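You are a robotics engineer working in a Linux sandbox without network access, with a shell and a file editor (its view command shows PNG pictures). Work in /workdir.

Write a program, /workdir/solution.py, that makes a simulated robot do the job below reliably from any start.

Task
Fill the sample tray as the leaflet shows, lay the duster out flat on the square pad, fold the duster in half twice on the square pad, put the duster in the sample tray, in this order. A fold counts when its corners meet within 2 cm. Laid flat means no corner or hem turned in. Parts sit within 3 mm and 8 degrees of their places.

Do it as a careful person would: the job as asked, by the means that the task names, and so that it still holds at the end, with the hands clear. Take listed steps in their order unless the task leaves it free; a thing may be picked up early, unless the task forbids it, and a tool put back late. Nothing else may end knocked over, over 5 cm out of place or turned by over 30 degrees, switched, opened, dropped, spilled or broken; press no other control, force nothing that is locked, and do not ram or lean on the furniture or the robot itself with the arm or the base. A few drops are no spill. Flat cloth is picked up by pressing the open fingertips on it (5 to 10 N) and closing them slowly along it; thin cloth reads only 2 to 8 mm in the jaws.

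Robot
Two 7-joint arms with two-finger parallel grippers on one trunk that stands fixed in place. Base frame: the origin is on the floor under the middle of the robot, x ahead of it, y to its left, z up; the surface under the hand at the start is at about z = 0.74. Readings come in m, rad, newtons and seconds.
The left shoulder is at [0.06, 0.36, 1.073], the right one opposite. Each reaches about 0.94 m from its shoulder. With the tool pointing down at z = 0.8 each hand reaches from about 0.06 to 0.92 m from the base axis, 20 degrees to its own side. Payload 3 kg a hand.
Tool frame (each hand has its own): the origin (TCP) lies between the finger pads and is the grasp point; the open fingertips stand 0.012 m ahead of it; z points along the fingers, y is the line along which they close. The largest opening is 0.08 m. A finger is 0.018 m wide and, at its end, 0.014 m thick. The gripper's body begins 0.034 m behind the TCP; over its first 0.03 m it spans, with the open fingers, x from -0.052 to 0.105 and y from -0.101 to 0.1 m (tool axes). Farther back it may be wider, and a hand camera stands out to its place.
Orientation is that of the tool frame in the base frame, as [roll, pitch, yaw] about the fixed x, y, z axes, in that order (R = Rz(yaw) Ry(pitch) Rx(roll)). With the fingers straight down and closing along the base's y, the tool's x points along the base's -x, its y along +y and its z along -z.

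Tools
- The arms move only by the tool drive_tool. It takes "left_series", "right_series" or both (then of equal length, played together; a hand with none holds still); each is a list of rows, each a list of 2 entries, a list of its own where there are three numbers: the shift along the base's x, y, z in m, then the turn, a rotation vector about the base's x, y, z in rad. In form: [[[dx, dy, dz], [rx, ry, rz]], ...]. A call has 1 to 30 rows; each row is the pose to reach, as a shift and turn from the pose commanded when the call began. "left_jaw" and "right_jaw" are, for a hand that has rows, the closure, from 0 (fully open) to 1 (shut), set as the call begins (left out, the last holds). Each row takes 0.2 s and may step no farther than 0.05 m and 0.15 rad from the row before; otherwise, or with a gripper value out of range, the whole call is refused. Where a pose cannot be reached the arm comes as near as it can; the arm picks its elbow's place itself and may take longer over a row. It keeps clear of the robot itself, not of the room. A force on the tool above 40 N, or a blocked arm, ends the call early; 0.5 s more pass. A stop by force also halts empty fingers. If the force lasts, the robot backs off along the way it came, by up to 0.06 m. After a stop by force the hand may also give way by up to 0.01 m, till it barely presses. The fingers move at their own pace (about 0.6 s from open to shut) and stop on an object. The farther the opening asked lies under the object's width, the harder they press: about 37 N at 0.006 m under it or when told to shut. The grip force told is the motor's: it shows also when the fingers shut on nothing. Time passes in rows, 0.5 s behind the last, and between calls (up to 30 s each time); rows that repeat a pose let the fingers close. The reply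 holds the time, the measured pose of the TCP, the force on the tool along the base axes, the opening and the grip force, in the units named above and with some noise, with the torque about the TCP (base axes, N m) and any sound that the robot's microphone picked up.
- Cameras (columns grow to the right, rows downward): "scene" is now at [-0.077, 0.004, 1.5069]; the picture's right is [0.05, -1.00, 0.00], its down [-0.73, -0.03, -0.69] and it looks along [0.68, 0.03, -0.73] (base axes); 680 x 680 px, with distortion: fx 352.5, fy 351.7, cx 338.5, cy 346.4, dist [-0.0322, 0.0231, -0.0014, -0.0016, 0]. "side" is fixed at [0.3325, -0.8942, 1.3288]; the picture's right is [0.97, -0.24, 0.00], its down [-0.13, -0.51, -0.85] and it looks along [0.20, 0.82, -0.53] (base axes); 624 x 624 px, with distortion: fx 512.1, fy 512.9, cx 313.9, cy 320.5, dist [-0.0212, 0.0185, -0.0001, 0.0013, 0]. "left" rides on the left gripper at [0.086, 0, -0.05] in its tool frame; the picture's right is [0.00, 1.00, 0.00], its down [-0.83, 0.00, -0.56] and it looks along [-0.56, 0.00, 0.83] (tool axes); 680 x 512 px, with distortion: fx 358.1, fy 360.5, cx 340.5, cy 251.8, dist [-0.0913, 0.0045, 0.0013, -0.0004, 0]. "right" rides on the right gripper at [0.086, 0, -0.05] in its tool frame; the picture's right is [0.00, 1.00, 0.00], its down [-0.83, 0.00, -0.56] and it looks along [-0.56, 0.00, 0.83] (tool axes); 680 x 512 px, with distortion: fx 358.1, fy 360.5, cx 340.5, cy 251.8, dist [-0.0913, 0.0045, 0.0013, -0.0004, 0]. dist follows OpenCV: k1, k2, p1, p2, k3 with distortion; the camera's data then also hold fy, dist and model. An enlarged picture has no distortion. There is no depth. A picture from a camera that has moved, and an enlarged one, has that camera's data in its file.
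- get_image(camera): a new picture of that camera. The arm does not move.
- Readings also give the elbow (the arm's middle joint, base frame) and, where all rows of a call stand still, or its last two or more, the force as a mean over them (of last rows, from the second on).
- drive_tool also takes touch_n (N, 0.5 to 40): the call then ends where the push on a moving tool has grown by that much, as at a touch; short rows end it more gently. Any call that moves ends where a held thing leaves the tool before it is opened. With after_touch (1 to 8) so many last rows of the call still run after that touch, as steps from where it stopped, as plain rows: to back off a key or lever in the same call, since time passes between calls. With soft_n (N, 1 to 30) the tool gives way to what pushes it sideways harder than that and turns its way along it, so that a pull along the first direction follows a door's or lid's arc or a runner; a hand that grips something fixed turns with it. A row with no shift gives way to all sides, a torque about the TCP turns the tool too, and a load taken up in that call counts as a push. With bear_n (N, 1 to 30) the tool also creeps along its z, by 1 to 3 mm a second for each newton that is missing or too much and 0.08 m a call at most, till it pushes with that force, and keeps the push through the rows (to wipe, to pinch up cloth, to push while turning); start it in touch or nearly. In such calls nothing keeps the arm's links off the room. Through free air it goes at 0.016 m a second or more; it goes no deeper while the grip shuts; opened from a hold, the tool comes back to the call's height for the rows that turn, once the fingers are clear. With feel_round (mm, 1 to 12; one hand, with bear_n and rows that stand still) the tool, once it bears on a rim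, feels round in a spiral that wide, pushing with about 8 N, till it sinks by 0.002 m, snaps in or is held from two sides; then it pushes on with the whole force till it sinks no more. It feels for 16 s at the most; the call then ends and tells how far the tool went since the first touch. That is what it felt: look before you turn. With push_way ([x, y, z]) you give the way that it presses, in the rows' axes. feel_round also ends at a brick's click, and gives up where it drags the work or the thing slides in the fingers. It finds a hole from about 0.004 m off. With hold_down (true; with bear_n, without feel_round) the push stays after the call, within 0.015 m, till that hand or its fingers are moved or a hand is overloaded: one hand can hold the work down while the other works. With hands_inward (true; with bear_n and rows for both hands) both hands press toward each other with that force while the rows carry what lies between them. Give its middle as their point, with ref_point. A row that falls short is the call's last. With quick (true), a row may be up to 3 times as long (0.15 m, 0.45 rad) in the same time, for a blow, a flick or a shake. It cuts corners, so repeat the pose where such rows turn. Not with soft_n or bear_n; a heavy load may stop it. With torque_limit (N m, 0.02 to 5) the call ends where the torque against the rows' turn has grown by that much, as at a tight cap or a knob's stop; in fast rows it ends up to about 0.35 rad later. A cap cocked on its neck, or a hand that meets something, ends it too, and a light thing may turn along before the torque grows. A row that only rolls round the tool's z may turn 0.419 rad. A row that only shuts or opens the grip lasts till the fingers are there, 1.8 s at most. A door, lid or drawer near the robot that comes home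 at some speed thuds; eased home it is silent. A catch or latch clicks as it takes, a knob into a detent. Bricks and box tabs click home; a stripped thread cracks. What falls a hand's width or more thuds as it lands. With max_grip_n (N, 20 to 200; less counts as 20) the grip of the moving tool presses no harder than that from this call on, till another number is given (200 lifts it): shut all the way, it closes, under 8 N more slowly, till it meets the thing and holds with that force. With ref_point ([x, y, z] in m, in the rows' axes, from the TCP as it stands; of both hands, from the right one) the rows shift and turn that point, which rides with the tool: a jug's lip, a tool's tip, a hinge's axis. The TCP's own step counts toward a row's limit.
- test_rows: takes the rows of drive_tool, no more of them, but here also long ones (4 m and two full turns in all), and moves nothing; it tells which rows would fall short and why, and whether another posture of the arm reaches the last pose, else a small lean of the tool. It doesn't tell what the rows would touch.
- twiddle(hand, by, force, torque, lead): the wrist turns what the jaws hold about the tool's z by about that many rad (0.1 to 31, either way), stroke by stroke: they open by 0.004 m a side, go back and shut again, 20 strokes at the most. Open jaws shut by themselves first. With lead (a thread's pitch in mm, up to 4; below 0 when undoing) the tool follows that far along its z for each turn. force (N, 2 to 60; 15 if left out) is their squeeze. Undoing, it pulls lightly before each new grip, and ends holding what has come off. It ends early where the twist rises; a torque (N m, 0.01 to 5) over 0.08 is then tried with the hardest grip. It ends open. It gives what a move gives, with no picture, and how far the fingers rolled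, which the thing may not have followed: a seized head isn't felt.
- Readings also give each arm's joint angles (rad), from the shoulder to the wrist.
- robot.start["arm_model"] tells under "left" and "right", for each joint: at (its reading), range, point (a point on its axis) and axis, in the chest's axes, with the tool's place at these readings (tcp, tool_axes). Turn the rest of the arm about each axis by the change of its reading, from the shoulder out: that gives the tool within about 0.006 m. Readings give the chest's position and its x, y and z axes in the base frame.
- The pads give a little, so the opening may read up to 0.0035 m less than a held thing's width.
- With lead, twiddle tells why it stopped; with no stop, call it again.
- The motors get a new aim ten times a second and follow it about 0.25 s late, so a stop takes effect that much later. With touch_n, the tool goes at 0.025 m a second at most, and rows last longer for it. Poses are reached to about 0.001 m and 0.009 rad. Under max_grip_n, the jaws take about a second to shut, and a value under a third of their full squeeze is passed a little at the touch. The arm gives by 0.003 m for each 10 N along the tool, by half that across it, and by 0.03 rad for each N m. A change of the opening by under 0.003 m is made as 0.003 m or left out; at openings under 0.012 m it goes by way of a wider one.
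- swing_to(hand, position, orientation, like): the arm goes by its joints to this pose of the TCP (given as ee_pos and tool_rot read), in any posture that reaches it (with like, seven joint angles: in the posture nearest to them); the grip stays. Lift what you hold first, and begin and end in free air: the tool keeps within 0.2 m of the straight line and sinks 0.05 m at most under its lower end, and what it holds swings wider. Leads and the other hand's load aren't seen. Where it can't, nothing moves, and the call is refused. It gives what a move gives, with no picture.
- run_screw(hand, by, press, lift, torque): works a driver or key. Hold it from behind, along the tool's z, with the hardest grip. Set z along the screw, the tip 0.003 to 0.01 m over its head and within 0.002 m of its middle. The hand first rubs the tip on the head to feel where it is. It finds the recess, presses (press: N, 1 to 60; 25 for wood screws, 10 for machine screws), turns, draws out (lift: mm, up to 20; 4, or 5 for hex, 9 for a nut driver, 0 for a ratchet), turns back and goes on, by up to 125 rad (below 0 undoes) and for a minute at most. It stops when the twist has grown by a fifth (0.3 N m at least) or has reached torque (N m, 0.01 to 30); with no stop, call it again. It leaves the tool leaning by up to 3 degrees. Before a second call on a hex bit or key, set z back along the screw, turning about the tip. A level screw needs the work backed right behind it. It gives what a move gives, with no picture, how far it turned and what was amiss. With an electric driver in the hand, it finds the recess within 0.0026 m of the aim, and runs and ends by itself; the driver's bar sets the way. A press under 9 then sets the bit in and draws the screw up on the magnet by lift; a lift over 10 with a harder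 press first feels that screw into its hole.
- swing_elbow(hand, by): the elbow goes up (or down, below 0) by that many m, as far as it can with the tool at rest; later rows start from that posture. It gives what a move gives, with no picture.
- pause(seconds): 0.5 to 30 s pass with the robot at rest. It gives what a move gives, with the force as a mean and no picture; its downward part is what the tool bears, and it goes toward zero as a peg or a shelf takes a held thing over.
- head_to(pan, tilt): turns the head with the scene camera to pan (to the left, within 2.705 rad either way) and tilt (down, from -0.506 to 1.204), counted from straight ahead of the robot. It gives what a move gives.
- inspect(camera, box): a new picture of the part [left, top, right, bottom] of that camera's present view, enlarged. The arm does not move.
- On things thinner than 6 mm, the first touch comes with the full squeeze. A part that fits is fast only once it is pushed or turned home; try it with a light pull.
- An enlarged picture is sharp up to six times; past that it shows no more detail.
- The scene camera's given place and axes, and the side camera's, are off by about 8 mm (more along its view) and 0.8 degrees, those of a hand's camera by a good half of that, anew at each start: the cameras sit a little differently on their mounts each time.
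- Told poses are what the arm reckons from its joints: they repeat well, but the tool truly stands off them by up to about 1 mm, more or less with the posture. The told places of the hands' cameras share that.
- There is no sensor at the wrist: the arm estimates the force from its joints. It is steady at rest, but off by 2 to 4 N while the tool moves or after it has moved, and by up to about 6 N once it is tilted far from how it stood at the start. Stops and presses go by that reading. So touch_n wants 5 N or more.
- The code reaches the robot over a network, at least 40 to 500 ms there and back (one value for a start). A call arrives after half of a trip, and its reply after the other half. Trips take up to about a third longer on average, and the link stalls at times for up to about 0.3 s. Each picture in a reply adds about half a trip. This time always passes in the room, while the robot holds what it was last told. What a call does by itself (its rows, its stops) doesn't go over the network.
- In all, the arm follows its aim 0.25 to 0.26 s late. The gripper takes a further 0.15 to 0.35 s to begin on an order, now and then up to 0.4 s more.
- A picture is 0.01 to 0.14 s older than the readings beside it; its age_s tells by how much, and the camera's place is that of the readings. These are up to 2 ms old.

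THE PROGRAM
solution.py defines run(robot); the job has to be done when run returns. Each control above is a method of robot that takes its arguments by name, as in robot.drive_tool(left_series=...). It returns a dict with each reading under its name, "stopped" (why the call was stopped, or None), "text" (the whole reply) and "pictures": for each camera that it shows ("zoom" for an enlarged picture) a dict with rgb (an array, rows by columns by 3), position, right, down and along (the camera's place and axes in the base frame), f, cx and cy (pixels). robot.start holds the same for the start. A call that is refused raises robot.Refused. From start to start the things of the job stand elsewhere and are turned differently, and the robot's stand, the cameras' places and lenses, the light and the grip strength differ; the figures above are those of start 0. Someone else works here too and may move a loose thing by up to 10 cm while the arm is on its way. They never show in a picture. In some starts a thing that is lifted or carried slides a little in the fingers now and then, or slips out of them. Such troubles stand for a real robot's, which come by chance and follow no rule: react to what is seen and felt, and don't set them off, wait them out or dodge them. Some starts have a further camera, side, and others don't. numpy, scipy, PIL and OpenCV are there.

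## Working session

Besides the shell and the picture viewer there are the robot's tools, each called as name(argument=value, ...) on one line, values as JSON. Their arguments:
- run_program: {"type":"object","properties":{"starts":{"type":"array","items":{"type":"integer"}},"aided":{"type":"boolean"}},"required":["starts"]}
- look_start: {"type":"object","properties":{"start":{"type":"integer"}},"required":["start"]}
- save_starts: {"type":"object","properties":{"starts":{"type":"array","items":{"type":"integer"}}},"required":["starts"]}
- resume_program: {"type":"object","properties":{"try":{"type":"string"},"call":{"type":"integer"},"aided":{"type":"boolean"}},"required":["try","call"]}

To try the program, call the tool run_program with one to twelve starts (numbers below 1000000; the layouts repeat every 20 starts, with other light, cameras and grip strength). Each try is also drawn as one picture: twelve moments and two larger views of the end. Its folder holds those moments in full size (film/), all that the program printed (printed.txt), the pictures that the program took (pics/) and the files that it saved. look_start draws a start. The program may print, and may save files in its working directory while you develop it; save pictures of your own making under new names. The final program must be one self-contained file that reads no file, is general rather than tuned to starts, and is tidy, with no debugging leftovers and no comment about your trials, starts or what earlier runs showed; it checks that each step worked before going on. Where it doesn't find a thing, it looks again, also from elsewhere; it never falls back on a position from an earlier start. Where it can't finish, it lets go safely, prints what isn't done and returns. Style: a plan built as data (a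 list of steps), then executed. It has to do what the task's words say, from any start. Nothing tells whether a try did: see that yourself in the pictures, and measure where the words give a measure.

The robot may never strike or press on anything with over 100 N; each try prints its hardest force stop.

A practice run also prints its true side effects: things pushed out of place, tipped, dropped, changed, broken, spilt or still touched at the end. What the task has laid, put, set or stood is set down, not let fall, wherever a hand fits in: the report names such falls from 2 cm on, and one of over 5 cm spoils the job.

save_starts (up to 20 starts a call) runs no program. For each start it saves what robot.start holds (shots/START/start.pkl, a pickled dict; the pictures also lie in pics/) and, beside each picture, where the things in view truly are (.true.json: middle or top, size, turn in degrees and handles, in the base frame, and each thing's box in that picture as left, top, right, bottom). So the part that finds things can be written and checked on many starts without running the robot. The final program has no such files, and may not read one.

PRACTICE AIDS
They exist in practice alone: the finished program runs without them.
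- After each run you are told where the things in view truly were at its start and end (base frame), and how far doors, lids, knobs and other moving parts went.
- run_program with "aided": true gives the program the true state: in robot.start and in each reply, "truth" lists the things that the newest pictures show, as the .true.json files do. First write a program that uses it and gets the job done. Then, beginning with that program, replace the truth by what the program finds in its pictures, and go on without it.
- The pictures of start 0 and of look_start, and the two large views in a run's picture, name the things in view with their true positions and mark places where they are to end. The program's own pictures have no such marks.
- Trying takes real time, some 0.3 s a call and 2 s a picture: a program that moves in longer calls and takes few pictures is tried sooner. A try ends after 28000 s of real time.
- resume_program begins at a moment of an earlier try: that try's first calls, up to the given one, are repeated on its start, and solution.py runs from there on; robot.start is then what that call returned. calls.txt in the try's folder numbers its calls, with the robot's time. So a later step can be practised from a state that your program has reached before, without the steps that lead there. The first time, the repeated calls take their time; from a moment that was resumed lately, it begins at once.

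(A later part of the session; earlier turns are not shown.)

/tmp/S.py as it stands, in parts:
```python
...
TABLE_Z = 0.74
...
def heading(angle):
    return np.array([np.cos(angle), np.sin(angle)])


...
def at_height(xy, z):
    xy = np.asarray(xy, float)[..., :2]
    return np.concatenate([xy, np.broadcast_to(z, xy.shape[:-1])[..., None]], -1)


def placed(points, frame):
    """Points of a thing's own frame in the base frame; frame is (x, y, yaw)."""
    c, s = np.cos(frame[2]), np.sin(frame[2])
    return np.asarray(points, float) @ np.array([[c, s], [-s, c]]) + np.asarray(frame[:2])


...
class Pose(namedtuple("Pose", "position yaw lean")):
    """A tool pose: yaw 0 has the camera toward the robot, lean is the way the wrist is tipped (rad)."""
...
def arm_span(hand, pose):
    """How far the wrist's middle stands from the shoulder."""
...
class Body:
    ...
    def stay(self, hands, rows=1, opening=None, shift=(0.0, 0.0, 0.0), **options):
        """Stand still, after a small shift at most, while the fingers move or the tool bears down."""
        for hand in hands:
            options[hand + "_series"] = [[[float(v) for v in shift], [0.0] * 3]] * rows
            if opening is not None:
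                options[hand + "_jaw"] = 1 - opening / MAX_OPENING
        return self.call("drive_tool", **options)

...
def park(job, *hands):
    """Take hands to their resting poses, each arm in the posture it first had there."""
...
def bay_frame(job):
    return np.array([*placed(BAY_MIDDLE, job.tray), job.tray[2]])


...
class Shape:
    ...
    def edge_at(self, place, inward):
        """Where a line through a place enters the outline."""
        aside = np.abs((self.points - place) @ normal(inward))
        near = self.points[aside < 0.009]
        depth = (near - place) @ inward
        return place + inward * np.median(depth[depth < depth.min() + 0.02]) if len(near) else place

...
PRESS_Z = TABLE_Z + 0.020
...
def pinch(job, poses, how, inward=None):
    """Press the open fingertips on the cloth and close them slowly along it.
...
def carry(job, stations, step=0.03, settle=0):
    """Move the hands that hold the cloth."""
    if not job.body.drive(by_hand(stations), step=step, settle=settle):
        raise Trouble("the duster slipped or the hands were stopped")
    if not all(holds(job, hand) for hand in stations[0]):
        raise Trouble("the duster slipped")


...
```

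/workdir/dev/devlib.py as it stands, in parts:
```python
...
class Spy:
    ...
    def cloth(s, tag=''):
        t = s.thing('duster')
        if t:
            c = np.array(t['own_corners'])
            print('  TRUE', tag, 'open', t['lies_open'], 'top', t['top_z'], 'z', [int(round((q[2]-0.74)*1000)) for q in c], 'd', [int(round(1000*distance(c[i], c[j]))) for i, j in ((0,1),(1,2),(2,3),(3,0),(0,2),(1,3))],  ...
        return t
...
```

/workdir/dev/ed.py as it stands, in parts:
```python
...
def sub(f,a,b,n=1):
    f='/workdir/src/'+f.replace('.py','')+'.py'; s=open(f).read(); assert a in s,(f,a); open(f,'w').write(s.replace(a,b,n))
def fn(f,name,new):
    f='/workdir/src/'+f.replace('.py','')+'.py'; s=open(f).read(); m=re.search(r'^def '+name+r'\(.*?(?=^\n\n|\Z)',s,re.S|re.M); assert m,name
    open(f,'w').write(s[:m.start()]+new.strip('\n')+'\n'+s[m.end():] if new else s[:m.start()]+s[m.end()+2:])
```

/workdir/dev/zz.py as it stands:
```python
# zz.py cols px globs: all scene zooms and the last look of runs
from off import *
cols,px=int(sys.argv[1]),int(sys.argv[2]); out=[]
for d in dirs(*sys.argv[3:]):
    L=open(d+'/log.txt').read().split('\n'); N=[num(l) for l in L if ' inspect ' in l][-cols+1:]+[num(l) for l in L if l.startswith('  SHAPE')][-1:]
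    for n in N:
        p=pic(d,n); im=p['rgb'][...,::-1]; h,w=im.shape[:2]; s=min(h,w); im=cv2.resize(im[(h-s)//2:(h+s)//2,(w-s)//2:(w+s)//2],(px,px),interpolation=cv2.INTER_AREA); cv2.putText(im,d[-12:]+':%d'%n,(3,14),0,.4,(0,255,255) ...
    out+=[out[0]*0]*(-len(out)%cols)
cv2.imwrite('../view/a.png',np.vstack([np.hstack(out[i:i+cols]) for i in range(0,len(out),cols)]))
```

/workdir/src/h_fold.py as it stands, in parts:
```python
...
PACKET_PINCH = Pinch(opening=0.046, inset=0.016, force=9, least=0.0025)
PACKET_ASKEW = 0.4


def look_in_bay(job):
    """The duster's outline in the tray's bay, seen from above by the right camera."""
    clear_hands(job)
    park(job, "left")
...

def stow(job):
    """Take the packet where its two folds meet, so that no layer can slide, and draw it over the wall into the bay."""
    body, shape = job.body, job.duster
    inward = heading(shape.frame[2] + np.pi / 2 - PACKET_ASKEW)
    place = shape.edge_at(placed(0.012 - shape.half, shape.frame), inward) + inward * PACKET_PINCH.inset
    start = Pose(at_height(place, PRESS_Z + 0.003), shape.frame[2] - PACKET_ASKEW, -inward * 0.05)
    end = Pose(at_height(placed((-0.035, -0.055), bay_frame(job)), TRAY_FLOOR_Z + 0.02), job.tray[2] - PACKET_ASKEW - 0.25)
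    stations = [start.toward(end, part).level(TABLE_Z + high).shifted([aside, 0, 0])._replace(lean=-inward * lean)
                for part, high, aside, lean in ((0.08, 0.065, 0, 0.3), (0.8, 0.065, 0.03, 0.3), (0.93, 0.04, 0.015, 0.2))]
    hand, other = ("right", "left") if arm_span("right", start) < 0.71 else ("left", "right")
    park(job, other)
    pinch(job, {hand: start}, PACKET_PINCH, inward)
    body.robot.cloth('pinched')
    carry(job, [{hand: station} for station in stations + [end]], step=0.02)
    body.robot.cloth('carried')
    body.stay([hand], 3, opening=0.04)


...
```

```bash
cd /workdir; cat src/e_parts.py src/d_survey.py
```

```text
# ---------------------------------------------------------------- seeing the parts

# The black reflector's rim is as grey as the table, so its edge shows this much farther in.
BLACK_RIM = 0.0015

# Where the right camera looks for parts: a spot in the tray's frame, from what height and slant, and on which floor.
SEARCH = (
    ((-0.09, -0.28), 0.30, 0.2, TABLE_Z), ((0.12, -0.29), 0.30, 0.3, TABLE_Z), ((0.24, -0.12), 0.33, 0.4, TABLE_Z),
    ((0.28, -0.36), 0.33, 0.5, TABLE_Z), ((-0.1, -0.45), 0.35, 0.2, TABLE_Z), ((0.0, -0.22), 0.25, 0.4, TABLE_Z),
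    ((0.2, -0.18), 0.25, 0.4, TABLE_Z), ((-0.1, 0.0), 0.35, 0.2, TABLE_Z), ((0.1, 0.2), 0.35, 0.3, TABLE_Z),
    ((-0.05, 0.0), 0.25, 0.2, TRAY_PLATE_Z), ((0.0, 0.0), 0.25, 0.2, TRAY_FLOOR_Z))


def colour_at(view, place, z, radii):
    """Colour samples on circles round a place."""
    spokes = heading(np.linspace(0, 2 * np.pi, 24, endpoint=False)).T
    return lab(view.sample(at_height(place + np.asarray(radii)[:, None, None] * spokes, z))).reshape(-1, 3)


def colour_name(samples, kind):
    """The colour of a part of this kind that the samples show, or None."""
    light, *tint = np.median(samples, 0)
    if np.hypot(*tint) > 20:
        off = {part.colour: abs(nearest_angle(np.degrees(bearing(tint)) - HUES[part.colour], 0, 360))
               for part in PARTS if part.kind == kind and part.colour in HUES}
        return min(off, key=off.get) if min(off.values()) < 16 else None
    if kind == LENS or np.hypot(*tint) > 15:
        return None
    if light < 24:
        return "black"
    return "silver" if np.percentile(samples[:, 0], 92) - np.percentile(samples[:, 0], 20) > 0.28 * light else "white"


def see_parts(view, middle, half, floor=TABLE_Z, cell=0.001):
    """The upright parts in a view, each with its place and votes."""
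    grid, found = Grid(middle, half, cell), []
    for kind in KINDS:
        z = floor + kind.rim
        points = grid.points(z)
        votes = circle_votes(edge_field(view.sample(points)) * view.shows(points), kind.radius / cell)
        for index in np.argwhere((votes > 0.55) & (votes == ndimage.maximum_filter(votes, 21))):
            place = grid.place(index)
            colour = colour_name(colour_at(view, place, z, kind.radius * 0.75 * np.sqrt(np.linspace(0, 1, 8))), kind)
            found += [(part, place, votes[tuple(index)]) for part in PARTS if (part.kind, part.colour) == (kind, colour)]
    return [(part, place, votes) for part, place, votes in found
            if not any(distance(place, there) < 0.02 and more > votes for _, there, more in found)]


def find_rim(view, part, near, z, reach):
    """The middle of a part's rim by its far half, which stands out against what lies behind; and its votes."""
    radius = part.kind.radius - (BLACK_RIM if part.colour == "black" else 0.0)
    return find_circle(view, near, z, radius, reach, FAR_HALF)


def see_held(view, part, tcp):
    """How far the held part seems to stand aside of the tool, and how far it has slid down in the fingers."""
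    z = tcp[2] + part.kind.rim - part.kind.grip
    place, _, slide = max(((*find_rim(view, part, tcp[:2], z - slide, 0.002), slide)
                           for slide in np.arange(-0.002, 0.0095, 0.001)), key=lambda fit: fit[1])
    sight = tcp[:2] - view.position[:2]
    beyond, aside = within((*tcp[:2], bearing(sight)), place)
    return normal(unit(sight)) * aside, slide - beyond * (view.position[2] - z + slide) / np.linalg.norm(sight)


def sits(job, view, part):
    """Whether the view shows a part in its hole."""
    hole = placed(part.hole, job.tray)
    if part.kind == LENS:
        return colour_name(colour_at(view, hole, TRAY_PLATE_Z, (0.0, 0.002, 0.004)), LENS) == part.colour
    place, votes = find_circle(view, hole, TRAY_FLOOR_Z + part.kind.rim, part.kind.radius, 0.008)
    print('  SITS', part.name, (place - hole) * 1000, votes)
    return votes > 0.5 and distance(place, hole) < 0.003


def floor_at(job, place):
    """The height of what a part stands on at a place."""
    if box_gap(job.tray, TRAY_HALF, place) > 0:
        return TABLE_Z
    in_hole = min(distance(place, placed(part.hole, job.tray)) for part in PARTS) < 0.003
    return TRAY_FLOOR_Z if in_hole or box_gap(bay_frame(job), BAY_HALF, place) < 0 else TRAY_PLATE_Z


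def see_loose_parts(job, view, middle, half, floor=TABLE_Z):
    """The parts that stand loose on a floor of this height, each with its place and votes."""
    return [(part, place, votes) for part, place, votes in see_parts(view, middle, half, floor)
            if part not in job.seated and floor_at(job, place) == floor
            and leaflet_gap(job, at_height(place, TABLE_Z)) > 0]


def find_parts(job, wanted=PARTS):
    """Look over the table round the tray, and last over the tray itself, till the wanted parts are found."""
    best = {}
    for count, (spot, height, slant, floor) in enumerate(SEARCH):
        if count >= 3 and all(part in best or part in job.seated for part in wanted):
            break
        target = placed(spot, job.tray)
        if not travel(job, looking_pose(at_height(target, TABLE_Z), height, 0.0, slant), opening=MAX_OPENING):
            continue
        view = job.body.view("right")
        for part, place, votes in see_loose_parts(job, view, target, 0.3, floor):
            score = votes - distance(place, view.position[:2]) - (floor > TABLE_Z)
            if score > best.get(part, (-9,))[0] and clear_of_fingers(view, at_height(place, floor), 20):
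                best[part] = score, place
    job.loose = {part: place for part, (_, place) in best.items()}


# ---------------------------------------------------------------- room for the hand

LIFT = 0.043
Option = namedtuple("Option", "merit pose")


def box_gap(frame, half, points):
    """How far points lie outside a rectangle."""
    return (np.abs(within(frame, points)) - half).max(-1)


def bay_frame(job):
    return np.array([*placed(BAY_MIDDLE, job.tray), job.tray[2]])


def leaflet_gap(job, points):
    """How far points lie off the leaflet and its stand."""
    deep, side = np.moveaxis(within(job.leaflet, points), -1, 0)
    before = ((points[..., 2] - TABLE_Z) * LEAFLET_DEPTH - deep * LEAFLET_HEIGHT) / np.hypot(LEAFLET_DEPTH, LEAFLET_HEIGHT)
    return np.maximum(before, np.abs(side) - LEAFLET_WIDTH / 2)


def hand_points(opening):
    """Points on the fingers and on the gripper's body, in the tool's frame."""
    fingers = [(x, side * (opening / 2 + share * thick), z)
               for z, thick in ((0.012, 0.014), (0.0, 0.014), (-0.008, 0.016), (-0.02, 0.021))
               for x in (-0.009, 0.0, 0.009) for side in (-1, 1) for share in (0, 1)]
    body = product(np.linspace(-0.052, 0.035, 5), np.linspace(-0.1, 0.1, 11), (-0.034, -0.07, -0.11))
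    camera = product((0.06, 0.085, 0.105), (-0.022, 0.0, 0.022), (-0.034, -0.07))
    return np.array([*fingers, *body, *camera])


def clearance(job, pose, opening, handled):
    """The least gap between the hand and the table, the tray, the leaflet and the parts it does not handle."""
    points = pose.position + pose.rotation.apply(hand_points(opening))
    z = points[:, 2]
    standing = [(place, part.kind, floor_at(job, place)) for part, place in job.loose.items() if part != handled]
    standing += [(placed(part.hole, job.tray), part.kind, TRAY_FLOOR_Z) for part in job.seated]
    gaps = [z - TABLE_Z, leaflet_gap(job, points) - 0.005,
            np.maximum(box_gap(job.tray, TRAY_HALF, points), z - TRAY_PLATE_Z + 0.004),
            np.maximum(np.abs(box_gap(bay_frame(job), BAY_HALF - 0.007, points)) - 0.012, z - TRAY_WALL_Z)]
    gaps += [np.maximum(np.linalg.norm(points[:, :2] - place, axis=1) - kind.radius, z - floor - kind.height)
             for place, kind, floor in standing]
    return float(np.min(gaps))


def holding_poses(job, part, place, opening, most=1.0):
    """For each tilt of the hand, the roomiest pose in reach that holds a part standing at place, with its merit."""
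    best, floor, steps = {}, floor_at(job, place), round(most / 0.05)
    for tilt, turn in product(np.arange(-steps, steps + 1) * 0.05, np.radians(np.arange(-180, 181, 15))):
        yaw = job.tray[2] + np.pi / 2 + turn
        pose = Pose(at_height(place, floor + part.kind.grip), yaw, heading(yaw) * tilt)
        if in_reach("right", pose) and in_reach("right", pose.shifted(UP * LIFT)):
            gap = clearance(job, pose, opening, part)
            merit = min(gap, 0.004) - 0.006 * abs(tilt) - 0.0008 * abs(turn)
            if gap > 0 and (tilt not in best or merit > best[tilt].merit):
                best[tilt] = Option(merit, pose)
    return best


def grip_opening(part):
    return 2 * part.kind.radius + 0.012


def release_opening(part):
    return 2 * part.kind.radius + 0.007


def seating_poses(job, part):
    return holding_poses(job, part, placed(part.hole, job.tray), release_opening(part), 0.4)


def gripping_pose(job, part):
    """The best pose to grip a loose part in, if possible with a tilt that also suits its hole; or None."""
    grips = holding_poses(job, part, job.loose[part], grip_opening(part))
    seats = seating_poses(job, part)
    merits = {tilt: grip.merit + (seats[tilt].merit if tilt in seats else -1) for tilt, grip in grips.items()}
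    return grips[max(merits, key=merits.get)].pose if grips else None


def with_tilt(options, tilt):
    return next((option.pose for near, option in options.items() if abs(near - tilt) < 0.025), None)


def off_leaflet(job, pose):
    """The pose, drawn back from the leaflet far enough for the hand to turn."""
    deep, side = within(job.leaflet, pose.position)
    room = 0.17 - max(pose.position[2] - TABLE_Z, 0.06) * LEAFLET_DEPTH / LEAFLET_HEIGHT
    if deep < -room or abs(side) > LEAFLET_WIDTH / 2 + 0.17:
        return []
    return [pose.shifted(at_height(heading(job.leaflet[2]) * -(deep + room), 0.0))]


def travel(job, goal, **options):
    """Take the right hand to a pose above the things, round the leaflet."""
    start = job.body.pose("right")
    return job.body.move("right", *off_leaflet(job, start), *off_leaflet(job, goal), goal, **options)


# ---------------------------------------------------------------- filling the tray

HOLE_DEPTH = TRAY_PLATE_Z - TRAY_FLOOR_Z
PECKS = [np.zeros(2)] + [heading(turn * np.pi / 3 + start) * radius
                         for radius, start in ((0.0012, 0.0), (0.0023, np.pi / 6)) for turn in (0, 3, 1, 4, 2, 5)]


def tilt_of(pose):
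    return float(pose.lean @ heading(pose.yaw))


def holds_part(job, part):
    return abs(job.body.opening("right") - 2 * part.kind.radius) < 0.006


def aim_at_part(job, part):
    """Hover over a loose part; gives the pose to grip it in, as seen from there."""
    kind = part.kind
    for _ in range(5):
        if part not in job.loose:
            find_parts(job, [part])
        pose = gripping_pose(job, part) if part in job.loose else None
        if pose is None:
            raise Trouble("it is out of reach" if part in job.loose else "it is not in sight")
        above = kind.rim + LIFT + TABLE_Z - TRAY_PLATE_Z
        rise(job, ["right"], TABLE_Z + 0.08)
        if not travel(job, pose.shifted(UP * above), opening=MAX_OPENING):
            raise Trouble("the hand cannot get over it")
        view = job.body.view("right")
        floor = floor_at(job, job.loose.pop(part))
        for seen, place, _ in see_loose_parts(job, view, pose.position, 0.13, floor):
            if seen == part or floor == TABLE_Z and seen in job.loose and distance(place, job.loose[seen]) > 0.01:
                job.loose[seen] = place
        if part in job.loose and distance(job.loose[part], pose.position[:2]) < 0.008:
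            place, _ = find_rim(view, part, job.loose[part], floor + kind.rim, 0.003)
            pose = pose.at(at_height(place, pose.position[2]))
            if clearance(job, pose, grip_opening(part), part) > 0:
                return pose
    raise Trouble("it does not stay where it was seen")


def pick(job, part):
    """Grip a loose part and lift it over the others."""
    body, pose = job.body, aim_at_part(job, part)
    body.move("right", pose.shifted(UP * 0.045), pose.shifted(UP * 0.028), opening=grip_opening(part), step=0.012)
    del job.loose[part]
    if not body.move("right", pose, touch_n=7):
        raise Trouble("something is in the fingers' way")
    body.stay(["right"], opening=0.0)
    if not holds_part(job, part):
        release(job, part)
        raise Trouble("the fingers missed it")
    job.held = part
    body.move("right", pose.shifted(UP * LIFT), step=0.02)
    if not holds_part(job, part):
        raise Trouble("it slipped from the fingers")
    return pose


def release(job, part):
    """Open the fingers a little and draw them off the part."""
    job.body.stay(["right"], opening=release_opening(part))
    job.held = None
    job.body.move("right", job.body.pose("right").shifted(UP * LIFT), step=0.02)


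def set_down(job, part, tilt):
    """Stand the held part on the table, on the nearest free spot where an upright hand can take it again."""
    here = job.body.pose("right").position[:2]
    spots = Grid(placed((0.0, -0.27), job.tray), np.array([0.12, 0.09]), 0.02).points(0.0).reshape(-1, 3)[:, :2]
    for spot in sorted(spots, key=lambda spot: distance(spot, here)):
        if any(distance(spot, place) < 0.06 for place in job.loose.values()) or \
                not 0.36 < distance(spot, SHOULDER["right"][:2]) < 0.72:
            continue
        pose = with_tilt(holding_poses(job, part, spot, release_opening(part)), tilt)
        if pose and travel(job, pose.shifted(UP * LIFT)):
            job.body.move("right", pose.shifted(UP * -0.002), touch_n=5)
            release(job, part)
            job.loose[part] = spot
            return
    raise Trouble("there is no room to set it down")


def aim_at_hole(job, part, tilt):
    """Carry the part over its hole; gives the pose in which it will be seated, as seen from there."""
    pose = with_tilt(seating_poses(job, part), tilt)
    if pose is None or not travel(job, pose.level(TABLE_Z + part.kind.grip + LIFT)):
        raise Trouble("the hand cannot get over its hole")
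    view = job.body.view("right")
    if not holds_part(job, part):
        raise Trouble("it slipped from the fingers")
    ring, votes = find_circle(view, pose.position[:2], RING_Z, part.kind.ring, 0.006)
    aside, slide = see_held(view, part, job.body.pose("right").position)
    print('  RING', part.name, (ring - pose.position[:2]) * 1000, round(votes, 2), 'aside', aside * 1000, 'slide', round(slide * 1000, 1))
    if votes < 0.5:
        raise Trouble("its ring is not in sight")
    return pose.at(at_height(ring - aside, pose.position[2] + max(slide, 0.0)))


def insert(job, part, pose):
    """Lower the part into its hole; if it lands on the hole's edge, lift it and try again a little to the side."""
    body = job.body
    body.move("right", pose.shifted(UP * 0.025), step=0.012)
    for shift in PECKS:
        aim = pose.shifted(at_height(placed(shift, (0, 0, pose.yaw)), 0.0))
        body.move("right", aim.shifted(UP * (HOLE_DEPTH + 0.004)), step=0.012, settle=1)
        body.move("right", aim.shifted(UP * -0.003), touch_n=6, step=0.003)
        reached = body.pose("right")
        print('  DEPTH', part.name, (reached.position - pose.position) * 1000)
        if not holds_part(job, part):
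            break
        if reached.position[2] < pose.position[2] + HOLE_DEPTH / 2:
            return
        body.move("right", reached.shifted(UP * 0.004))
    raise Trouble("it does not go into its hole")


def seat_part(job, part):
    """Take a part to its hole, by way of a nearer spot if the grip that reaches it does not suit the hole."""
    if part in job.seated:
        return
    tilt = tilt_of(pick(job, part))
    if with_tilt(seating_poses(job, part), tilt) is None:
        set_down(job, part, tilt)
        tilt = tilt_of(pick(job, part))
    insert(job, part, aim_at_hole(job, part, tilt))
    release(job, part)
    job.seated.add(part)
    if not sits(job, job.body.view("right"), part):
        check_parts(job)


def check_parts(job):
    """See that every part that was put in its hole sits there."""
    view = follow_tray(job)
    astray = {part for part in job.seated if not sits(job, view, part)}
    job.seated -= astray
    if astray:
        raise Trouble("not in its hole: " + ", ".join(sorted(part.name for part in astray)))


def free_hand(job):
    """After a mishap with a part: set down what is still held and take a new look at the tray."""
    rise(job, ["right"], TABLE_Z + REFLECTOR.grip + LIFT)
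    if job.held and holds_part(job, job.held):
        set_down(job, job.held, tilt_of(job.body.pose("right")))
    job.held = None
    follow_tray(job)
# ---------------------------------------------------------------- getting one's bearings

class Job:
    """The robot and what it has found out so far."""

    def __init__(self, robot):
        self.body = Body(robot)
        self.tray = self.pad = self.leaflet = self.duster = self.held = None
        self.loose, self.rest_joints = {}, {}
        self.seated = set()


def rise(job, hands, z):
    """Lift those of the hands that are under z straight up."""
    low = {hand: [job.body.pose(hand).level(z)] for hand in hands if job.body.pose(hand).position[2] < z - 0.005}
    if low:
        job.body.drive(low)


def resting_pose(hand):
    position = [0.38, OUTWARD[hand] * 0.60, 1.03]
    return Pose(position, -OUTWARD[hand] * 0.7)


def park(job, *hands):
    """Take hands to their resting poses, each arm in the posture it first had there."""
    body = job.body
    away = [hand for hand in hands if distance(body.pose(hand).position, resting_pose(hand).position) > 0.02]
    if away:
        rise(job, away, 0.87)
        body.drive({hand: [resting_pose(hand)] for hand in away}, opening=MAX_OPENING)
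    for hand in hands:
        pose, joints = resting_pose(hand), job.rest_joints.setdefault(hand, body.joints(hand))
        if distance(body.joints(hand), joints) > 0.2:
            body.call("swing_to", hand=hand, position=pose.position.tolist(),
                      orientation=pose.rotation.as_euler("xyz").tolist(), like=joints)


def unwind(job, slack):
    """Park the arms whose joints have crept round, as they do when a hand goes in circles."""
    park(job, *(hand for hand in HANDS if abs(job.body.joints(hand)[2]) > slack))


def look_from(job, hand, pose):
    if not job.body.move(hand, pose, opening=MAX_OPENING):
        raise Trouble(f"the {hand} camera cannot get to its viewpoint")
    return job.body.view(hand)


def find_furniture(job):
    """Find the tray, the pad and the leaflet roughly, with the head's camera."""
    park(job, *HANDS)
    for pan, tilt in ((0.0, 0.87), (-0.3, 0.8), (0.3, 0.8), (0.0, 1.0)):
        job.body.call("head_to", pan=pan, tilt=tilt)
        view = job.body.view("scene")
        found = spot_tray(view), spot_pad(view), spot_leaflet(view)
        if all(frame is not None for frame in found):
            job.tray, job.pad, job.leaflet = found
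            return
    raise Trouble("the tray, the pad and the leaflet are not all in sight")


def sight_marks(job, hand, see, frame, z, viewpoints):
    """Look at a thing from several sides, which tells both its frame and how the hand's camera sits."""
    sightings = []
    for target, height, yaw, slant in viewpoints:
        view = look_from(job, hand, looking_pose(at_height(placed(target, frame), z), height, yaw, slant))
        marks = see(view, frame)
        if len(marks) >= 4:
            sightings.append((view.picture, marks))
    fit = calibrate(sightings, frame, z) if len(sightings) >= 3 else None
    if fit is None:
        raise Trouble(f"the views of the {hand} camera do not agree")
    job.body.camera_error[hand] = fit[0]
    return fit[1]


def measure_pad(job):
    park(job, "right")
    job.pad = sight_marks(job, "left", see_pad_edges, job.pad, PAD_Z, (
        ((0.0, 0.12), 0.38, 0.9, 0.15), ((0.05, 0.0), 0.38, 0.0, 0.15),
        ((-0.08, -0.03), 0.36, -1.5, 0.15), ((0.10, -0.03), 0.36, -1.5, 0.15)))


def measure_tray(job):
    park(job, "left")
    job.tray = sight_marks(job, "right", see_rings, job.tray, RING_Z, (
        ((-0.105, 0.0), 0.25, -1.1, 0.2), ((-0.09, 0.06), 0.22, 0.0, 0.25), ((-0.09, -0.07), 0.22, 0.0, 0.25),
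        ((-0.09, 0.0), 0.22, 1.5, 0.25)))


def follow_tray(job):
    """Measure the tray again by its rings, in case it has moved; gives the view."""
    for yaw in (0.0, 0.8, -0.8):
        rise(job, ["right"], TABLE_Z + 0.12)
        view = look_from(job, "right", looking_pose(at_height(placed((-0.1, 0.0), job.tray), RING_Z), 0.26, yaw, 0.3))
        frame = match_holes(view, job.tray, NEAR_HALF)
        found = {part: find_circle(view, placed(part.hole, frame), RING_Z, part.kind.ring, 0.005, NEAR_HALF)
                 for part in (PARTS if frame is not None else ())}
        rings = {part: place for part, (place, votes) in found.items() if votes > 0.75}
        if len(rings) >= 7:
            def misfit(tray):
                return np.concatenate([placed(part.hole, tray) - place for part, place in rings.items()])

            job.tray = optimize.least_squares(misfit, frame, loss="cauchy", f_scale=0.0005, x_scale=0.001).x
            print('  NOTE tray', job.tray, [(round(1000 * distance(p, placed(k.hole, job.tray)), 1), round(v, 2)) for k, (p, v) in found.items()])
            return view
    find_furniture(job)
    raise Trouble("the tray was not where it had been")


def measure_leaflet(job):
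    """Look at the leaflet's lower edge, which the hand has to keep clear of."""
    for half, height in ((0.05, 0.34), (0.14, 0.38)):
        view = look_from(job, "right", looking_pose(at_height(job.leaflet, TABLE_Z), height, 0.0, 0.5))
        frame = spot_leaflet(view, job.leaflet, half, high=0.4)
        if frame is not None:
            job.leaflet = frame
            return
    raise Trouble("the leaflet is not where it was")
```

```bash
cd /workdir; cat src/c_things.py; cat dev/x13.py; cd dev; cat ../src/*.py > /tmp/S.py; cat off.py; python zz.py 2 500 '066*'
```

```text
# ---------------------------------------------------------------- the things of the job

Kind = namedtuple("Kind", "name radius rim height grip ring row pitch")
REFLECTOR = Kind("reflector", radius=0.0188, rim=0.0287, height=0.029, grip=0.026, ring=0.0202, row=-0.076, pitch=0.052)
LENS = Kind("lens", radius=0.0134, rim=0.018, height=0.021, grip=0.0228, ring=0.0171, row=-0.135, pitch=0.044)
KINDS = (REFLECTOR, LENS)
Part = namedtuple("Part", "name kind hole colour")

# The leaflet's steps after the bare tray, each row from the tray's right to its left.
LEAFLET_STEPS = (
    (REFLECTOR, ("copper", "white", "black", "gold", "silver")),
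    (LENS, ("purple", "pink", "blue", "green", "yellow", "red")),
)
HUES = {"copper": 50, "gold": 77, "purple": 312, "pink": 355, "blue": 290, "green": 144, "yellow": 90, "red": 34}
PARTS = tuple(Part(f"{colour} {kind.name}", kind, (kind.row, kind.pitch * (i - (len(row) - 1) / 2)), colour)
              for kind, row in LEAFLET_STEPS for i, colour in enumerate(row))

TRAY_HALF = np.array([0.168, 0.135])
BAY_MIDDLE, BAY_HALF = np.array([0.0665, 0.0]), np.array([0.0965, 0.130])
TRAY_FLOOR_Z, TRAY_PLATE_Z, TRAY_WALL_Z = TABLE_Z + 0.005, TABLE_Z + 0.012, TABLE_Z + 0.028
RING_Z = TRAY_PLATE_Z + 0.0007
PAD_HALF, PAD_Z = 0.168, TABLE_Z + 0.002
LEAFLET_DEPTH, LEAFLET_WIDTH, LEAFLET_HEIGHT = 0.193, 0.42, 0.265
SQUARE = np.array([[-1.0, -1.0], [1.0, -1.0], [1.0, 1.0], [-1.0, 1.0]])
WORK_MIDDLE, WORK_HALF = np.array([0.62, -0.05]), np.array([0.45, 0.75])

# A pixel, the place in a thing's frame that it shows, and which of that place's two coordinates are known.
Mark = namedtuple("Mark", "pixel place known")


def outline(corners, count, closed=True):
    """Points along the sides of an anticlockwise polygon, with their outward normals."""
    ends = np.roll(corners, -1, 0) if closed else corners[1:]
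    along = np.linspace(0.04, 0.96, count)[:, None]
    points = np.concatenate([a + (b - a) * along for a, b in zip(corners, ends)])
    return points, np.concatenate([np.tile(-normal(unit(b - a)), (count, 1)) for a, b in zip(corners, ends)])


def shifted_map(values, cells):
    shift = np.float32([[1, 0, -cells[1]], [0, 1, -cells[0]]])
    return cv2.warpAffine(values, shift, values.shape[::-1], flags=cv2.INTER_NEAREST)


def best_frame(grid, yaws, score):
    """The frame (x, y, yaw) with the highest score; score gives a map for each yaw."""
    top, cell, yaw = max(((values.max(), tuple(peak(values)), yaw) for yaw in yaws for values in [score(yaw)]))
    return np.array([*grid.place(cell), yaw]), float(top)


def spot_tray(view):
    """The tray's frame, by its row of coloured rings, or None."""
    grid = Grid(WORK_MIDDLE, WORK_HALF, 0.003)
    points = grid.points(RING_Z)
    colour = lab(view.sample(points)) * view.shows(points)[..., None]
    chroma = ndimage.gaussian_filter(colour[..., 1] + 1j * colour[..., 2], 3.0)
    coloured = [part for part in PARTS if part.colour in HUES]
    turned = [chroma * np.exp(-1j * np.radians(HUES[part.colour])) for part in coloured]
    likeness = [np.float32(np.clip(c.real - np.abs(c.imag), -8, 12)) for c in turned]

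    def score(yaw):
        return sum(shifted_map(values, placed(part.hole, (0, 0, yaw)) / grid.cell)
                   for part, values in zip(coloured, likeness)) / len(coloured)

    frame, top = best_frame(grid, np.radians(np.arange(-90, 91, 3)), score)
    return frame if top > 6 else None


def match_holes(view, near, half=WHOLE):
    """The tray's frame within about 0.12 m of a guess, by the pattern of its rings, or None."""
    grid = Grid(near, 0.26, 0.0015)
    points = grid.points(RING_Z)
    field = edge_field(view.sample(points)) * view.shows(points)
    facing = half * (placed((REFLECTOR.row, 0.0), near) - view.position[:2])
    votes = {kind: cv2.GaussianBlur(circle_votes(field, kind.ring / grid.cell, facing).clip(0, 0.5), (0, 0), 1.0)
             for kind in KINDS}

    def score(yaw):
        return sum(shifted_map(votes[part.kind], placed(part.hole, (0, 0, yaw)) / grid.cell)
                   for part in PARTS) / len(PARTS)

    frame, top = best_frame(grid, near[2] + np.radians(np.arange(-24, 24.1, 1.0)), score)
    return frame if top > 0.17 else None


def spot_pad(view, middle=WORK_MIDDLE, half=WORK_HALF, least=9):
    """The pad's frame, as a pale square on the darker table, or None."""
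    grid = Grid(middle, half, 0.004)
    points = grid.points(PAD_Z)
    light = cv2.GaussianBlur(lab(view.sample(points))[..., 0], (0, 0), 1.0)
    light[~view.shows(points)] = np.nan
    edge, normals = outline(SQUARE * PAD_HALF, 9)

    def score(yaw):
        inner, outer = (placed(edge + normals * side, (0, 0, yaw)) / grid.cell for side in (-0.009, 0.009))
        return sum(np.nan_to_num(np.clip(shifted_map(light, a) - shifted_map(light, b), -15, 15))
                   for a, b in zip(inner, outer)) / len(edge)

    frame, top = best_frame(grid, np.radians(np.arange(-45, 45, 3)), score)
    return frame if top > least else None


def spot_leaflet(view, middle=WORK_MIDDLE + [0.15, 0], half=WORK_HALF * 0.8, high=1.0):
    """The frame of the middle of the leaflet's lower edge, as a pale leaning board (its lower share high), or None."""
    light = cv2.GaussianBlur(lab(view.rgb)[..., 0], (0, 0), 0.8)
    length = np.hypot(LEAFLET_DEPTH, LEAFLET_HEIGHT)
    corners = np.array([[high, 0.5], [0, 0.5], [0, -0.5], [high, -0.5], [high, 0.5]]) * [length, LEAFLET_WIDTH]
    edge, normals = outline(corners if high == 1 else corners[:4], 10, closed=False)
    weight = np.where(edge[:, 0] < 0.08, 3.0, 1.0)

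    def search(grid, yaws, side):
        def lightness(board, yaw):
            spots = at_height(placed(board * [LEAFLET_DEPTH / length, 1], (0, 0, yaw)),
                              TABLE_Z + 0.003 + board[:, 0] * LEAFLET_HEIGHT / length)
            return view.sample(grid.points(0.0).reshape(-1, 1, 3) + spots, light)

        def score(yaw):
            step = lightness(edge - normals * side, yaw) - lightness(edge + normals * side, yaw)
            return (np.clip(step, -15, 15) @ weight / weight.sum()).reshape(grid.shape)

        return best_frame(grid, yaws, score)

    frame, _ = search(Grid(middle, half, 0.008), np.radians(np.arange(-32, 33, 4)), 0.009)
    frame, top = search(Grid(frame, 0.02, 0.002), frame[2] + np.radians(np.arange(-4, 4.1, 0.5)), 0.005)
    return frame if top > 7 else None


def see_rings(view, near):
    """The tray's rings that show, as marks."""
    tray, marks = match_holes(view, near), []
    for part in PARTS if tray is not None else ():
        middle = placed(part.hole, tray)
        if view.shows(at_height(middle, RING_Z), 15):
            middle, votes = find_circle(view, middle, RING_Z, part.kind.ring, 0.005)
            middle, radius, share = fit_circle(view, middle, RING_Z, part.kind.ring)
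            if votes > 0.15 and share > 0.6 and abs(radius - part.kind.ring) < 0.0015:
                marks.append(Mark(view.project(at_height(middle, RING_Z)), part.hole, (1, 1)))
    return marks


def see_pad_edges(view, near):
    """The ends of those of the pad's edges that show, as marks."""
    pad, marks = spot_pad(view, near, 0.33, least=6), []
    for i in range(4) if pad is not None else ():
        side = SQUARE[[i - 1, i]] * PAD_HALF
        points, normals = outline(placed(side, pad), 60, closed=False)
        for span in (0.014, 0.005):
            edge, contrast = edge_points(view, points, normals, PAD_Z, span)
            edge = edge[(contrast > 12) & view.shows(at_height(edge, PAD_Z), 15)]
            if len(edge) < 20:
                break
            middle, along = fit_line(edge, 0.001)
            points = middle + np.outer((edge - middle) @ along, along)
            normals = normals[:len(points)]
        else:
            marks += [Mark(view.project(at_height(end, PAD_Z)), side[0], side[0] == side[1]) for end in points[[0, -1]]]
    return marks


def fit_line(points, slack):
    """A point on the line that most of the points follow, and its direction."""
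    half = len(points) // 2
    gaps = [np.abs((points - a) @ normal(unit(b - a))) for a, b in zip(points[:half], points[half:])]
    close = points[min(gaps, key=lambda gap: np.minimum(gap, slack).sum()) < slack]
    return close.mean(0), np.linalg.svd(close - close.mean(0))[2][0]


def crossing(first, second):
    return first[0] + first[1] * np.linalg.lstsq(
        np.column_stack([first[1], -second[1]]), second[0] - first[0], rcond=None)[0][0]


def calibrate(sightings, frame, z):
    """A camera's mount error and a thing's frame, from pictures with their marks, or None."""
    sightings = [(picture, Mark(*map(np.array, zip(*marks)))) for picture, marks in sightings]

    def misfit(x):
        return np.concatenate([
            (within(x[6:], View(picture, x[:6]).on_plane(marks.pixel, z)) - marks.place)[marks.known > 0]
            for picture, marks in sightings] + [x[:6] * 0.02])

    fit = optimize.least_squares(misfit, np.r_[np.zeros(6), frame], loss="soft_l1", f_scale=0.0005, x_scale=0.001)
    return (fit.x[:6], fit.x[6:]) if np.percentile(np.abs(fit.fun), 80) < 0.0013 else None

MODE=None
_aim=aim_at_hole
_rng=np.random.default_rng(int(time.time()*1000)%100000)
def aim_at_hole(job,part,tilt):
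    pose=_aim(job,part,tilt)
    if MODE=='offset':
        o=heading(_rng.uniform(0,6.28))*_rng.uniform(0.0008,0.0024); print('  OFFSET',o*1000); pose=pose.shifted(at_height(o,0.0))
    return pose
_pick=pick; _dropped=set()
def pick(job,part):
    pose=_pick(job,part)
    if MODE=='drop' and part not in _dropped:
        _dropped.add(part); job.body.stay(['right'],3,opening=2*part.kind.radius+0.003); job.body.view('right')
        t=job.body.robot.thing(part.name.replace('copper','brown').replace(' ',' sample '))
        print('  DROP',part.name,t and (t['tilt'],(np.array(t['centre'])-pose.position)*1000)); raise Trouble('dropped')
    return pose
import sys,re,glob,pickle,os; sys.path.insert(0,'/tmp')
from S import *
np.set_printoptions(precision=2,suppress=True,linewidth=200)
P={p.name:p for p in PARTS}
def vec(s): return np.array([float(x) for x in re.split(r'[ ,]+',s.strip())])
def pic(d,n):
    p=pickle.load(open(f'{d}/p{n:03d}.pkl','rb')); p['rgb']=cv2.imdecode(p['rgb'],1); return p
def true(p,part):
    return next((t for t in p['truth'] if t['name']==part.name.replace('copper','brown').replace(' ',' sample ')),None)
def num(l): return int(re.search(r'\[(\d+)\]',l).group(1))
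def setup(d):
    L=open(d+'/log.txt').read().split('\n'); f='/tmp/cal_'+os.path.basename(d)
    if not os.path.exists(f):
        ps=[pic(d,num(l)) for l in L if "get_image {'camera': 'right'}" in l][:4]
        t=next(t for t in ps[0]['truth'] if t['name']=='sample tray' and 'centre' in t); fr=np.array([*t['centre'][:2],0.])
        pickle.dump(calibrate([(p,m) for p in ps for m in [see_rings(View(p),fr)] if len(m)>=4],fr,RING_Z),open(f,'wb'))
    return (L,*pickle.load(open(f,'rb')))
def dirs(*pats): return [d for p in pats for d in sorted(glob.glob('/workdir/runs/'+p))]
```

View /workdir/view/a.png

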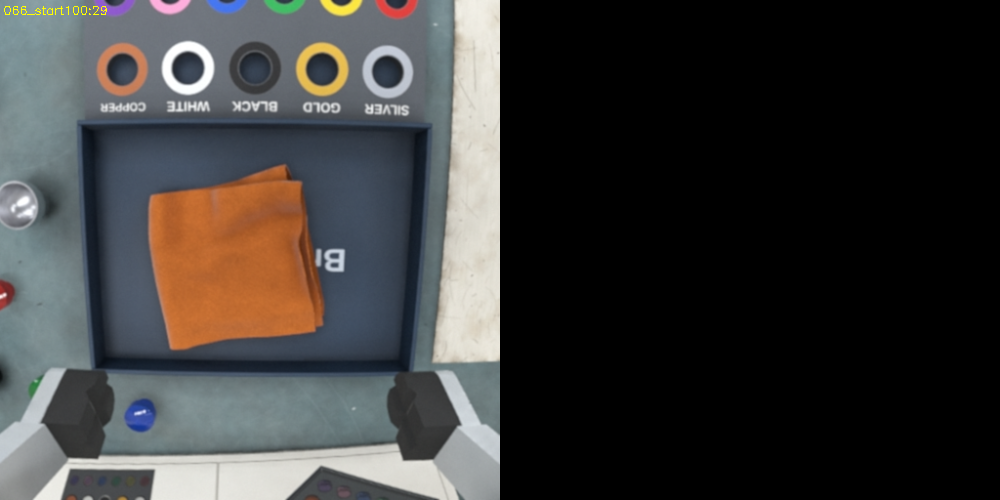

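```bash
cd /workdir/dev; cat ed.py; cat > /tmp/e1.py <<'EOF'
from ed import *
fn('h_fold','stow','''def stow(job):
    """Take the packet where its two folds meet, so that no layer can slide, and draw it over the wall into the bay."""
    body, shape, bay = job.body, job.duster, bay_frame(job)
    inward = heading(shape.frame[2] + np.pi / 2 - PACKET_ASKEW)
    place = shape.edge_at(placed(0.012 - shape.half, shape.frame), inward) + inward * PACKET_PINCH.inset
    start = Pose(at_height(place, PRESS_Z + 0.003), shape.frame[2] - PACKET_ASKEW, -inward * 0.05)
    hand, other = ("right", "left") if arm_span("right", start) < 0.71 else ("left", "right")
    park(job, other)
    pinch(job, {hand: start}, PACKET_PINCH, inward)
    body.robot.cloth('pinched')
    carry(job, [{hand: Pose(at_height(placed(spot, bay), TABLE_Z + high), bay[2] - PACKET_ASKEW + turn, -Y * lean)}
                for spot, high, turn, lean in WAY_TO_BAY], step=0.02)
    body.robot.cloth('carried')
    body.stay([hand], 3, opening=0.04)
''')
sub('h_fold','PACKET_ASKEW = 0.4\n','''PACKET_ASKEW = 0.4

# Stations in the bay's frame, each with the hand's height, its turn (which keeps the folded edge taut) and its lean.
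WAY_TO_BAY = (((-0.05, 0.30), 0.045, 0.09, 0.3), ((-0.025, 0.19), 0.055, 0.3, 0.3), ((-0.02, 0.05), 0.055, 0.3, 0.3),
              ((-0.025, -0.015), 0.045, 0.12, 0.2), ((-0.035, -0.065), 0.024, -0.1, 0.0))
''')
EOF
PYTHONPATH=. python /tmp/e1.py; grep -n "DROP\|^STEP\|Could\|RING\|DEPTH\|SITS" ../runs/056_start5[15]/log.txt | head -90
```

```text
import re
def sub(f,a,b,n=1):
    f='/workdir/src/'+f.replace('.py','')+'.py'; s=open(f).read(); assert a in s,(f,a); open(f,'w').write(s.replace(a,b,n))
def fn(f,name,new):
    f='/workdir/src/'+f.replace('.py','')+'.py'; s=open(f).read(); m=re.search(r'^def '+name+r'\(.*?(?=^\n\n|\Z)',s,re.S|re.M); assert m,name
    open(f,'w').write(s[:m.start()]+new.strip('\n')+'\n'+s[m.end():] if new else s[:m.start()]+s[m.end()+2:])
../runs/056_start51/log.txt:2:STEP find the tray, the pad and the leaflet 0
../runs/056_start51/log.txt:6:STEP measure the tray 3
../runs/056_start51/log.txt:15:STEP measure the leaflet 11
../runs/056_start51/log.txt:18:STEP find the parts 13
../runs/056_start51/log.txt:25:STEP seat the copper reflector 19
../runs/056_start51/log.txt:34:  DROP copper reflector (0, array([  0.2124,   0.2721, -12.    ]))
../runs/056_start51/log.txt:35:Could not seat the copper reflector: dropped.
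../runs/056_start51/log.txt:44:STEP find the parts 34
../runs/056_start51/log.txt:51:STEP seat the copper reflector 40
../runs/056_start51/log.txt:60:  RING copper reflector [-0.0809 -0.784 ] 0.97 aside [-0.896  0.017] slide 1.1
../runs/056_start51/log.txt:64:  DEPTH copper reflector [ 0.5061 -0.2246 -0.6945]
../runs/056_start51/log.txt:68:  SITS copper reflector [-0.7251 -1.5441] 0.9597510099411011
../runs/056_start51/log.txt:69:STEP seat the white reflector 54
../runs/056_start51/log.txt:79:  DROP white reflector (0, array([ -0.8875,  -0.0809, -12.    ]))
../runs/056_start51/log.txt:80:Could not seat the white reflector: dropped.
../runs/056_start51/log.txt:89:STEP find the parts 70
../runs/056_start51/log.txt:96:STEP seat the copper reflector 76
../runs/056_start51/log.txt:97:STEP seat the white reflector 76
../runs/056_start51/log.txt:106:  RING white reflector [ 0.3244 -1.0252] 0.97 aside [-1.4172  0.03  ] slide 0.8
../runs/056_start51/log.txt:110:  DEPTH white reflector [ 0.4265 -0.3081  5.5371]
../runs/056_start51/log.txt:114:  DEPTH white reflector [ 0.2265  1.2919 -0.9629]
../runs/056_start51/log.txt:118:  SITS white reflector [-0.4901 -0.4032] 0.9596059322357178
../runs/056_start51/log.txt:119:STEP seat the black reflector 93
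../runs/056_start51/log.txt:129:  DROP black reflector (0, array([ -0.5939,   1.0338, -12.    ]))
../runs/056_start51/log.txt:130:Could not seat the black reflector: dropped.
../runs/056_start51/log.txt:139:STEP find the parts 109
../runs/056_start51/log.txt:146:STEP seat the copper reflector 115
../runs/056_start51/log.txt:147:STEP seat the white reflector 115
../runs/056_start51/log.txt:148:STEP seat the black reflector 115
../runs/056_start51/log.txt:157:  RING black reflector [ 0.1151 -0.4519] 0.81 aside [-1.5553  0.061 ] slide -0.2
../runs/056_start51/log.txt:161:  DEPTH black reflector [-0.1442 -0.0016 -0.1   ]
../runs/056_start51/log.txt:165:  SITS black reflector [-0.3263 -1.7578] 0.6870010495185852
../runs/056_start51/log.txt:166:STEP seat the gold reflector 129
../runs/056_start51/log.txt:176:  DROP gold reflector (0, array([ -1.4139,  -0.8872, -12.    ]))
../runs/056_start51/log.txt:177:Could not seat the gold reflector: dropped.
../runs/056_start51/log.txt:186:STEP find the parts 145
../runs/056_start51/log.txt:193:STEP seat the copper reflector 151
../runs/056_start51/log.txt:194:STEP seat the white reflector 151
../runs/056_start51/log.txt:195:STEP seat the black reflector 151
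../runs/056_start51/log.txt:196:STEP seat the gold reflector 151
../runs/056_start51/log.txt:205:  RING gold reflector [ 0.2366 -0.7453] 0.99 aside [-1.414   0.0308] slide 0.8
../runs/056_start51/log.txt:209:  DEPTH gold reflector [ 0.3972  0.0782 -0.9618]
../runs/056_start51/log.txt:213:  SITS gold reflector [ 0.0846 -1.4902] 0.979021430015564
../runs/056_start51/log.txt:214:STEP seat the silver reflector 165
../runs/056_start51/log.txt:224:  DROP silver reflector (0, array([  2.8986,   1.1665, -12.    ]))
../runs/056_start51/log.txt:225:Could not seat the silver reflector: dropped.
../runs/056_start51/log.txt:234:STEP find the parts 181
../runs/056_start51/log.txt:241:STEP seat the copper reflector 187
../runs/056_start51/log.txt:242:STEP seat the white reflector 187
../runs/056_start51/log.txt:243:STEP seat the black reflector 187
../runs/056_start51/log.txt:244:STEP seat the gold reflector 187
../runs/056_start51/log.txt:245:STEP seat the silver reflector 187
../runs/056_start51/log.txt:254:  RING silver reflector [ 0.5694 -1.1394] 0.94 aside [-1.3444  0.0396] slide 0.5
../runs/056_start51/log.txt:258:  DEPTH silver reflector [ 0.1674 -0.0441 -0.9761]
../runs/056_start51/log.txt:262:  SITS silver reflector [ 0.1446 -1.5164] 0.9653185606002808
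../runs/056_start51/log.txt:263:STEP seat the purple lens 201
../runs/056_start51/log.txt:273:  DROP purple lens (0, array([ -0.5325,  -0.1384, -11.8   ]))
../runs/056_start51/log.txt:274:Could not seat the purple lens: dropped.
../runs/056_start51/log.txt:283:STEP find the parts 217
../runs/056_start51/log.txt:290:STEP seat the copper reflector 223
../runs/056_start51/log.txt:291:STEP seat the white reflector 223
../runs/056_start51/log.txt:292:STEP seat the black reflector 223
../runs/056_start51/log.txt:293:STEP seat the gold reflector 223
../runs/056_start51/log.txt:294:STEP seat the silver reflector 223
../runs/056_start51/log.txt:295:STEP seat the purple lens 223
../runs/056_start51/log.txt:304:  RING purple lens [-0.0955 -0.4793] 0.98 aside [-1.0271  0.0182] slide -0.9
../runs/056_start51/log.txt:308:  DEPTH purple lens [ 0.0557 -0.2242 -0.8   ]
../runs/056_start51/log.txt:312:STEP seat the pink lens 237
../runs/056_start51/log.txt:322:  DROP pink lens (64, array([-14.4574,   1.2735, -10.8   ]))
../runs/056_start51/log.txt:323:Could not seat the pink lens: dropped.
../runs/056_start51/log.txt:332:STEP find the parts 253
../runs/056_start51/log.txt:339:STEP seat the copper reflector 259
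../runs/056_start51/log.txt:340:STEP seat the white reflector 259
../runs/056_start51/log.txt:341:STEP seat the black reflector 259
../runs/056_start51/log.txt:342:STEP seat the gold reflector 259
../runs/056_start51/log.txt:343:STEP seat the silver reflector 259
../runs/056_start51/log.txt:344:STEP seat the purple lens 259
../runs/056_start51/log.txt:345:STEP seat the pink lens 259
../runs/056_start51/log.txt:354:  RING pink lens [ 0.3534 -0.61  ] 0.98 aside [ 0.4045 -0.0104] slide -2.4
../runs/056_start51/log.txt:358:  DEPTH pink lens [0.1361 0.586  5.8   ]
../runs/056_start51/log.txt:359:Could not seat the pink lens: it does not go into its hole.
../runs/056_start51/log.txt:365:STEP find the parts 274
../runs/056_start51/log.txt:386:STEP seat the copper reflector 294
../runs/056_start51/log.txt:387:STEP seat the white reflector 294
../runs/056_start51/log.txt:388:STEP seat the black reflector 294
../runs/056_start51/log.txt:389:STEP seat the gold reflector 294
../runs/056_start51/log.txt:390:STEP seat the silver reflector 294
../runs/056_start51/log.txt:391:STEP seat the purple lens 294
../runs/056_start51/log.txt:392:STEP seat the pink lens 294
../runs/056_start51/log.txt:483:Could not seat the pink lens: it does not stay where it was seen.
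```

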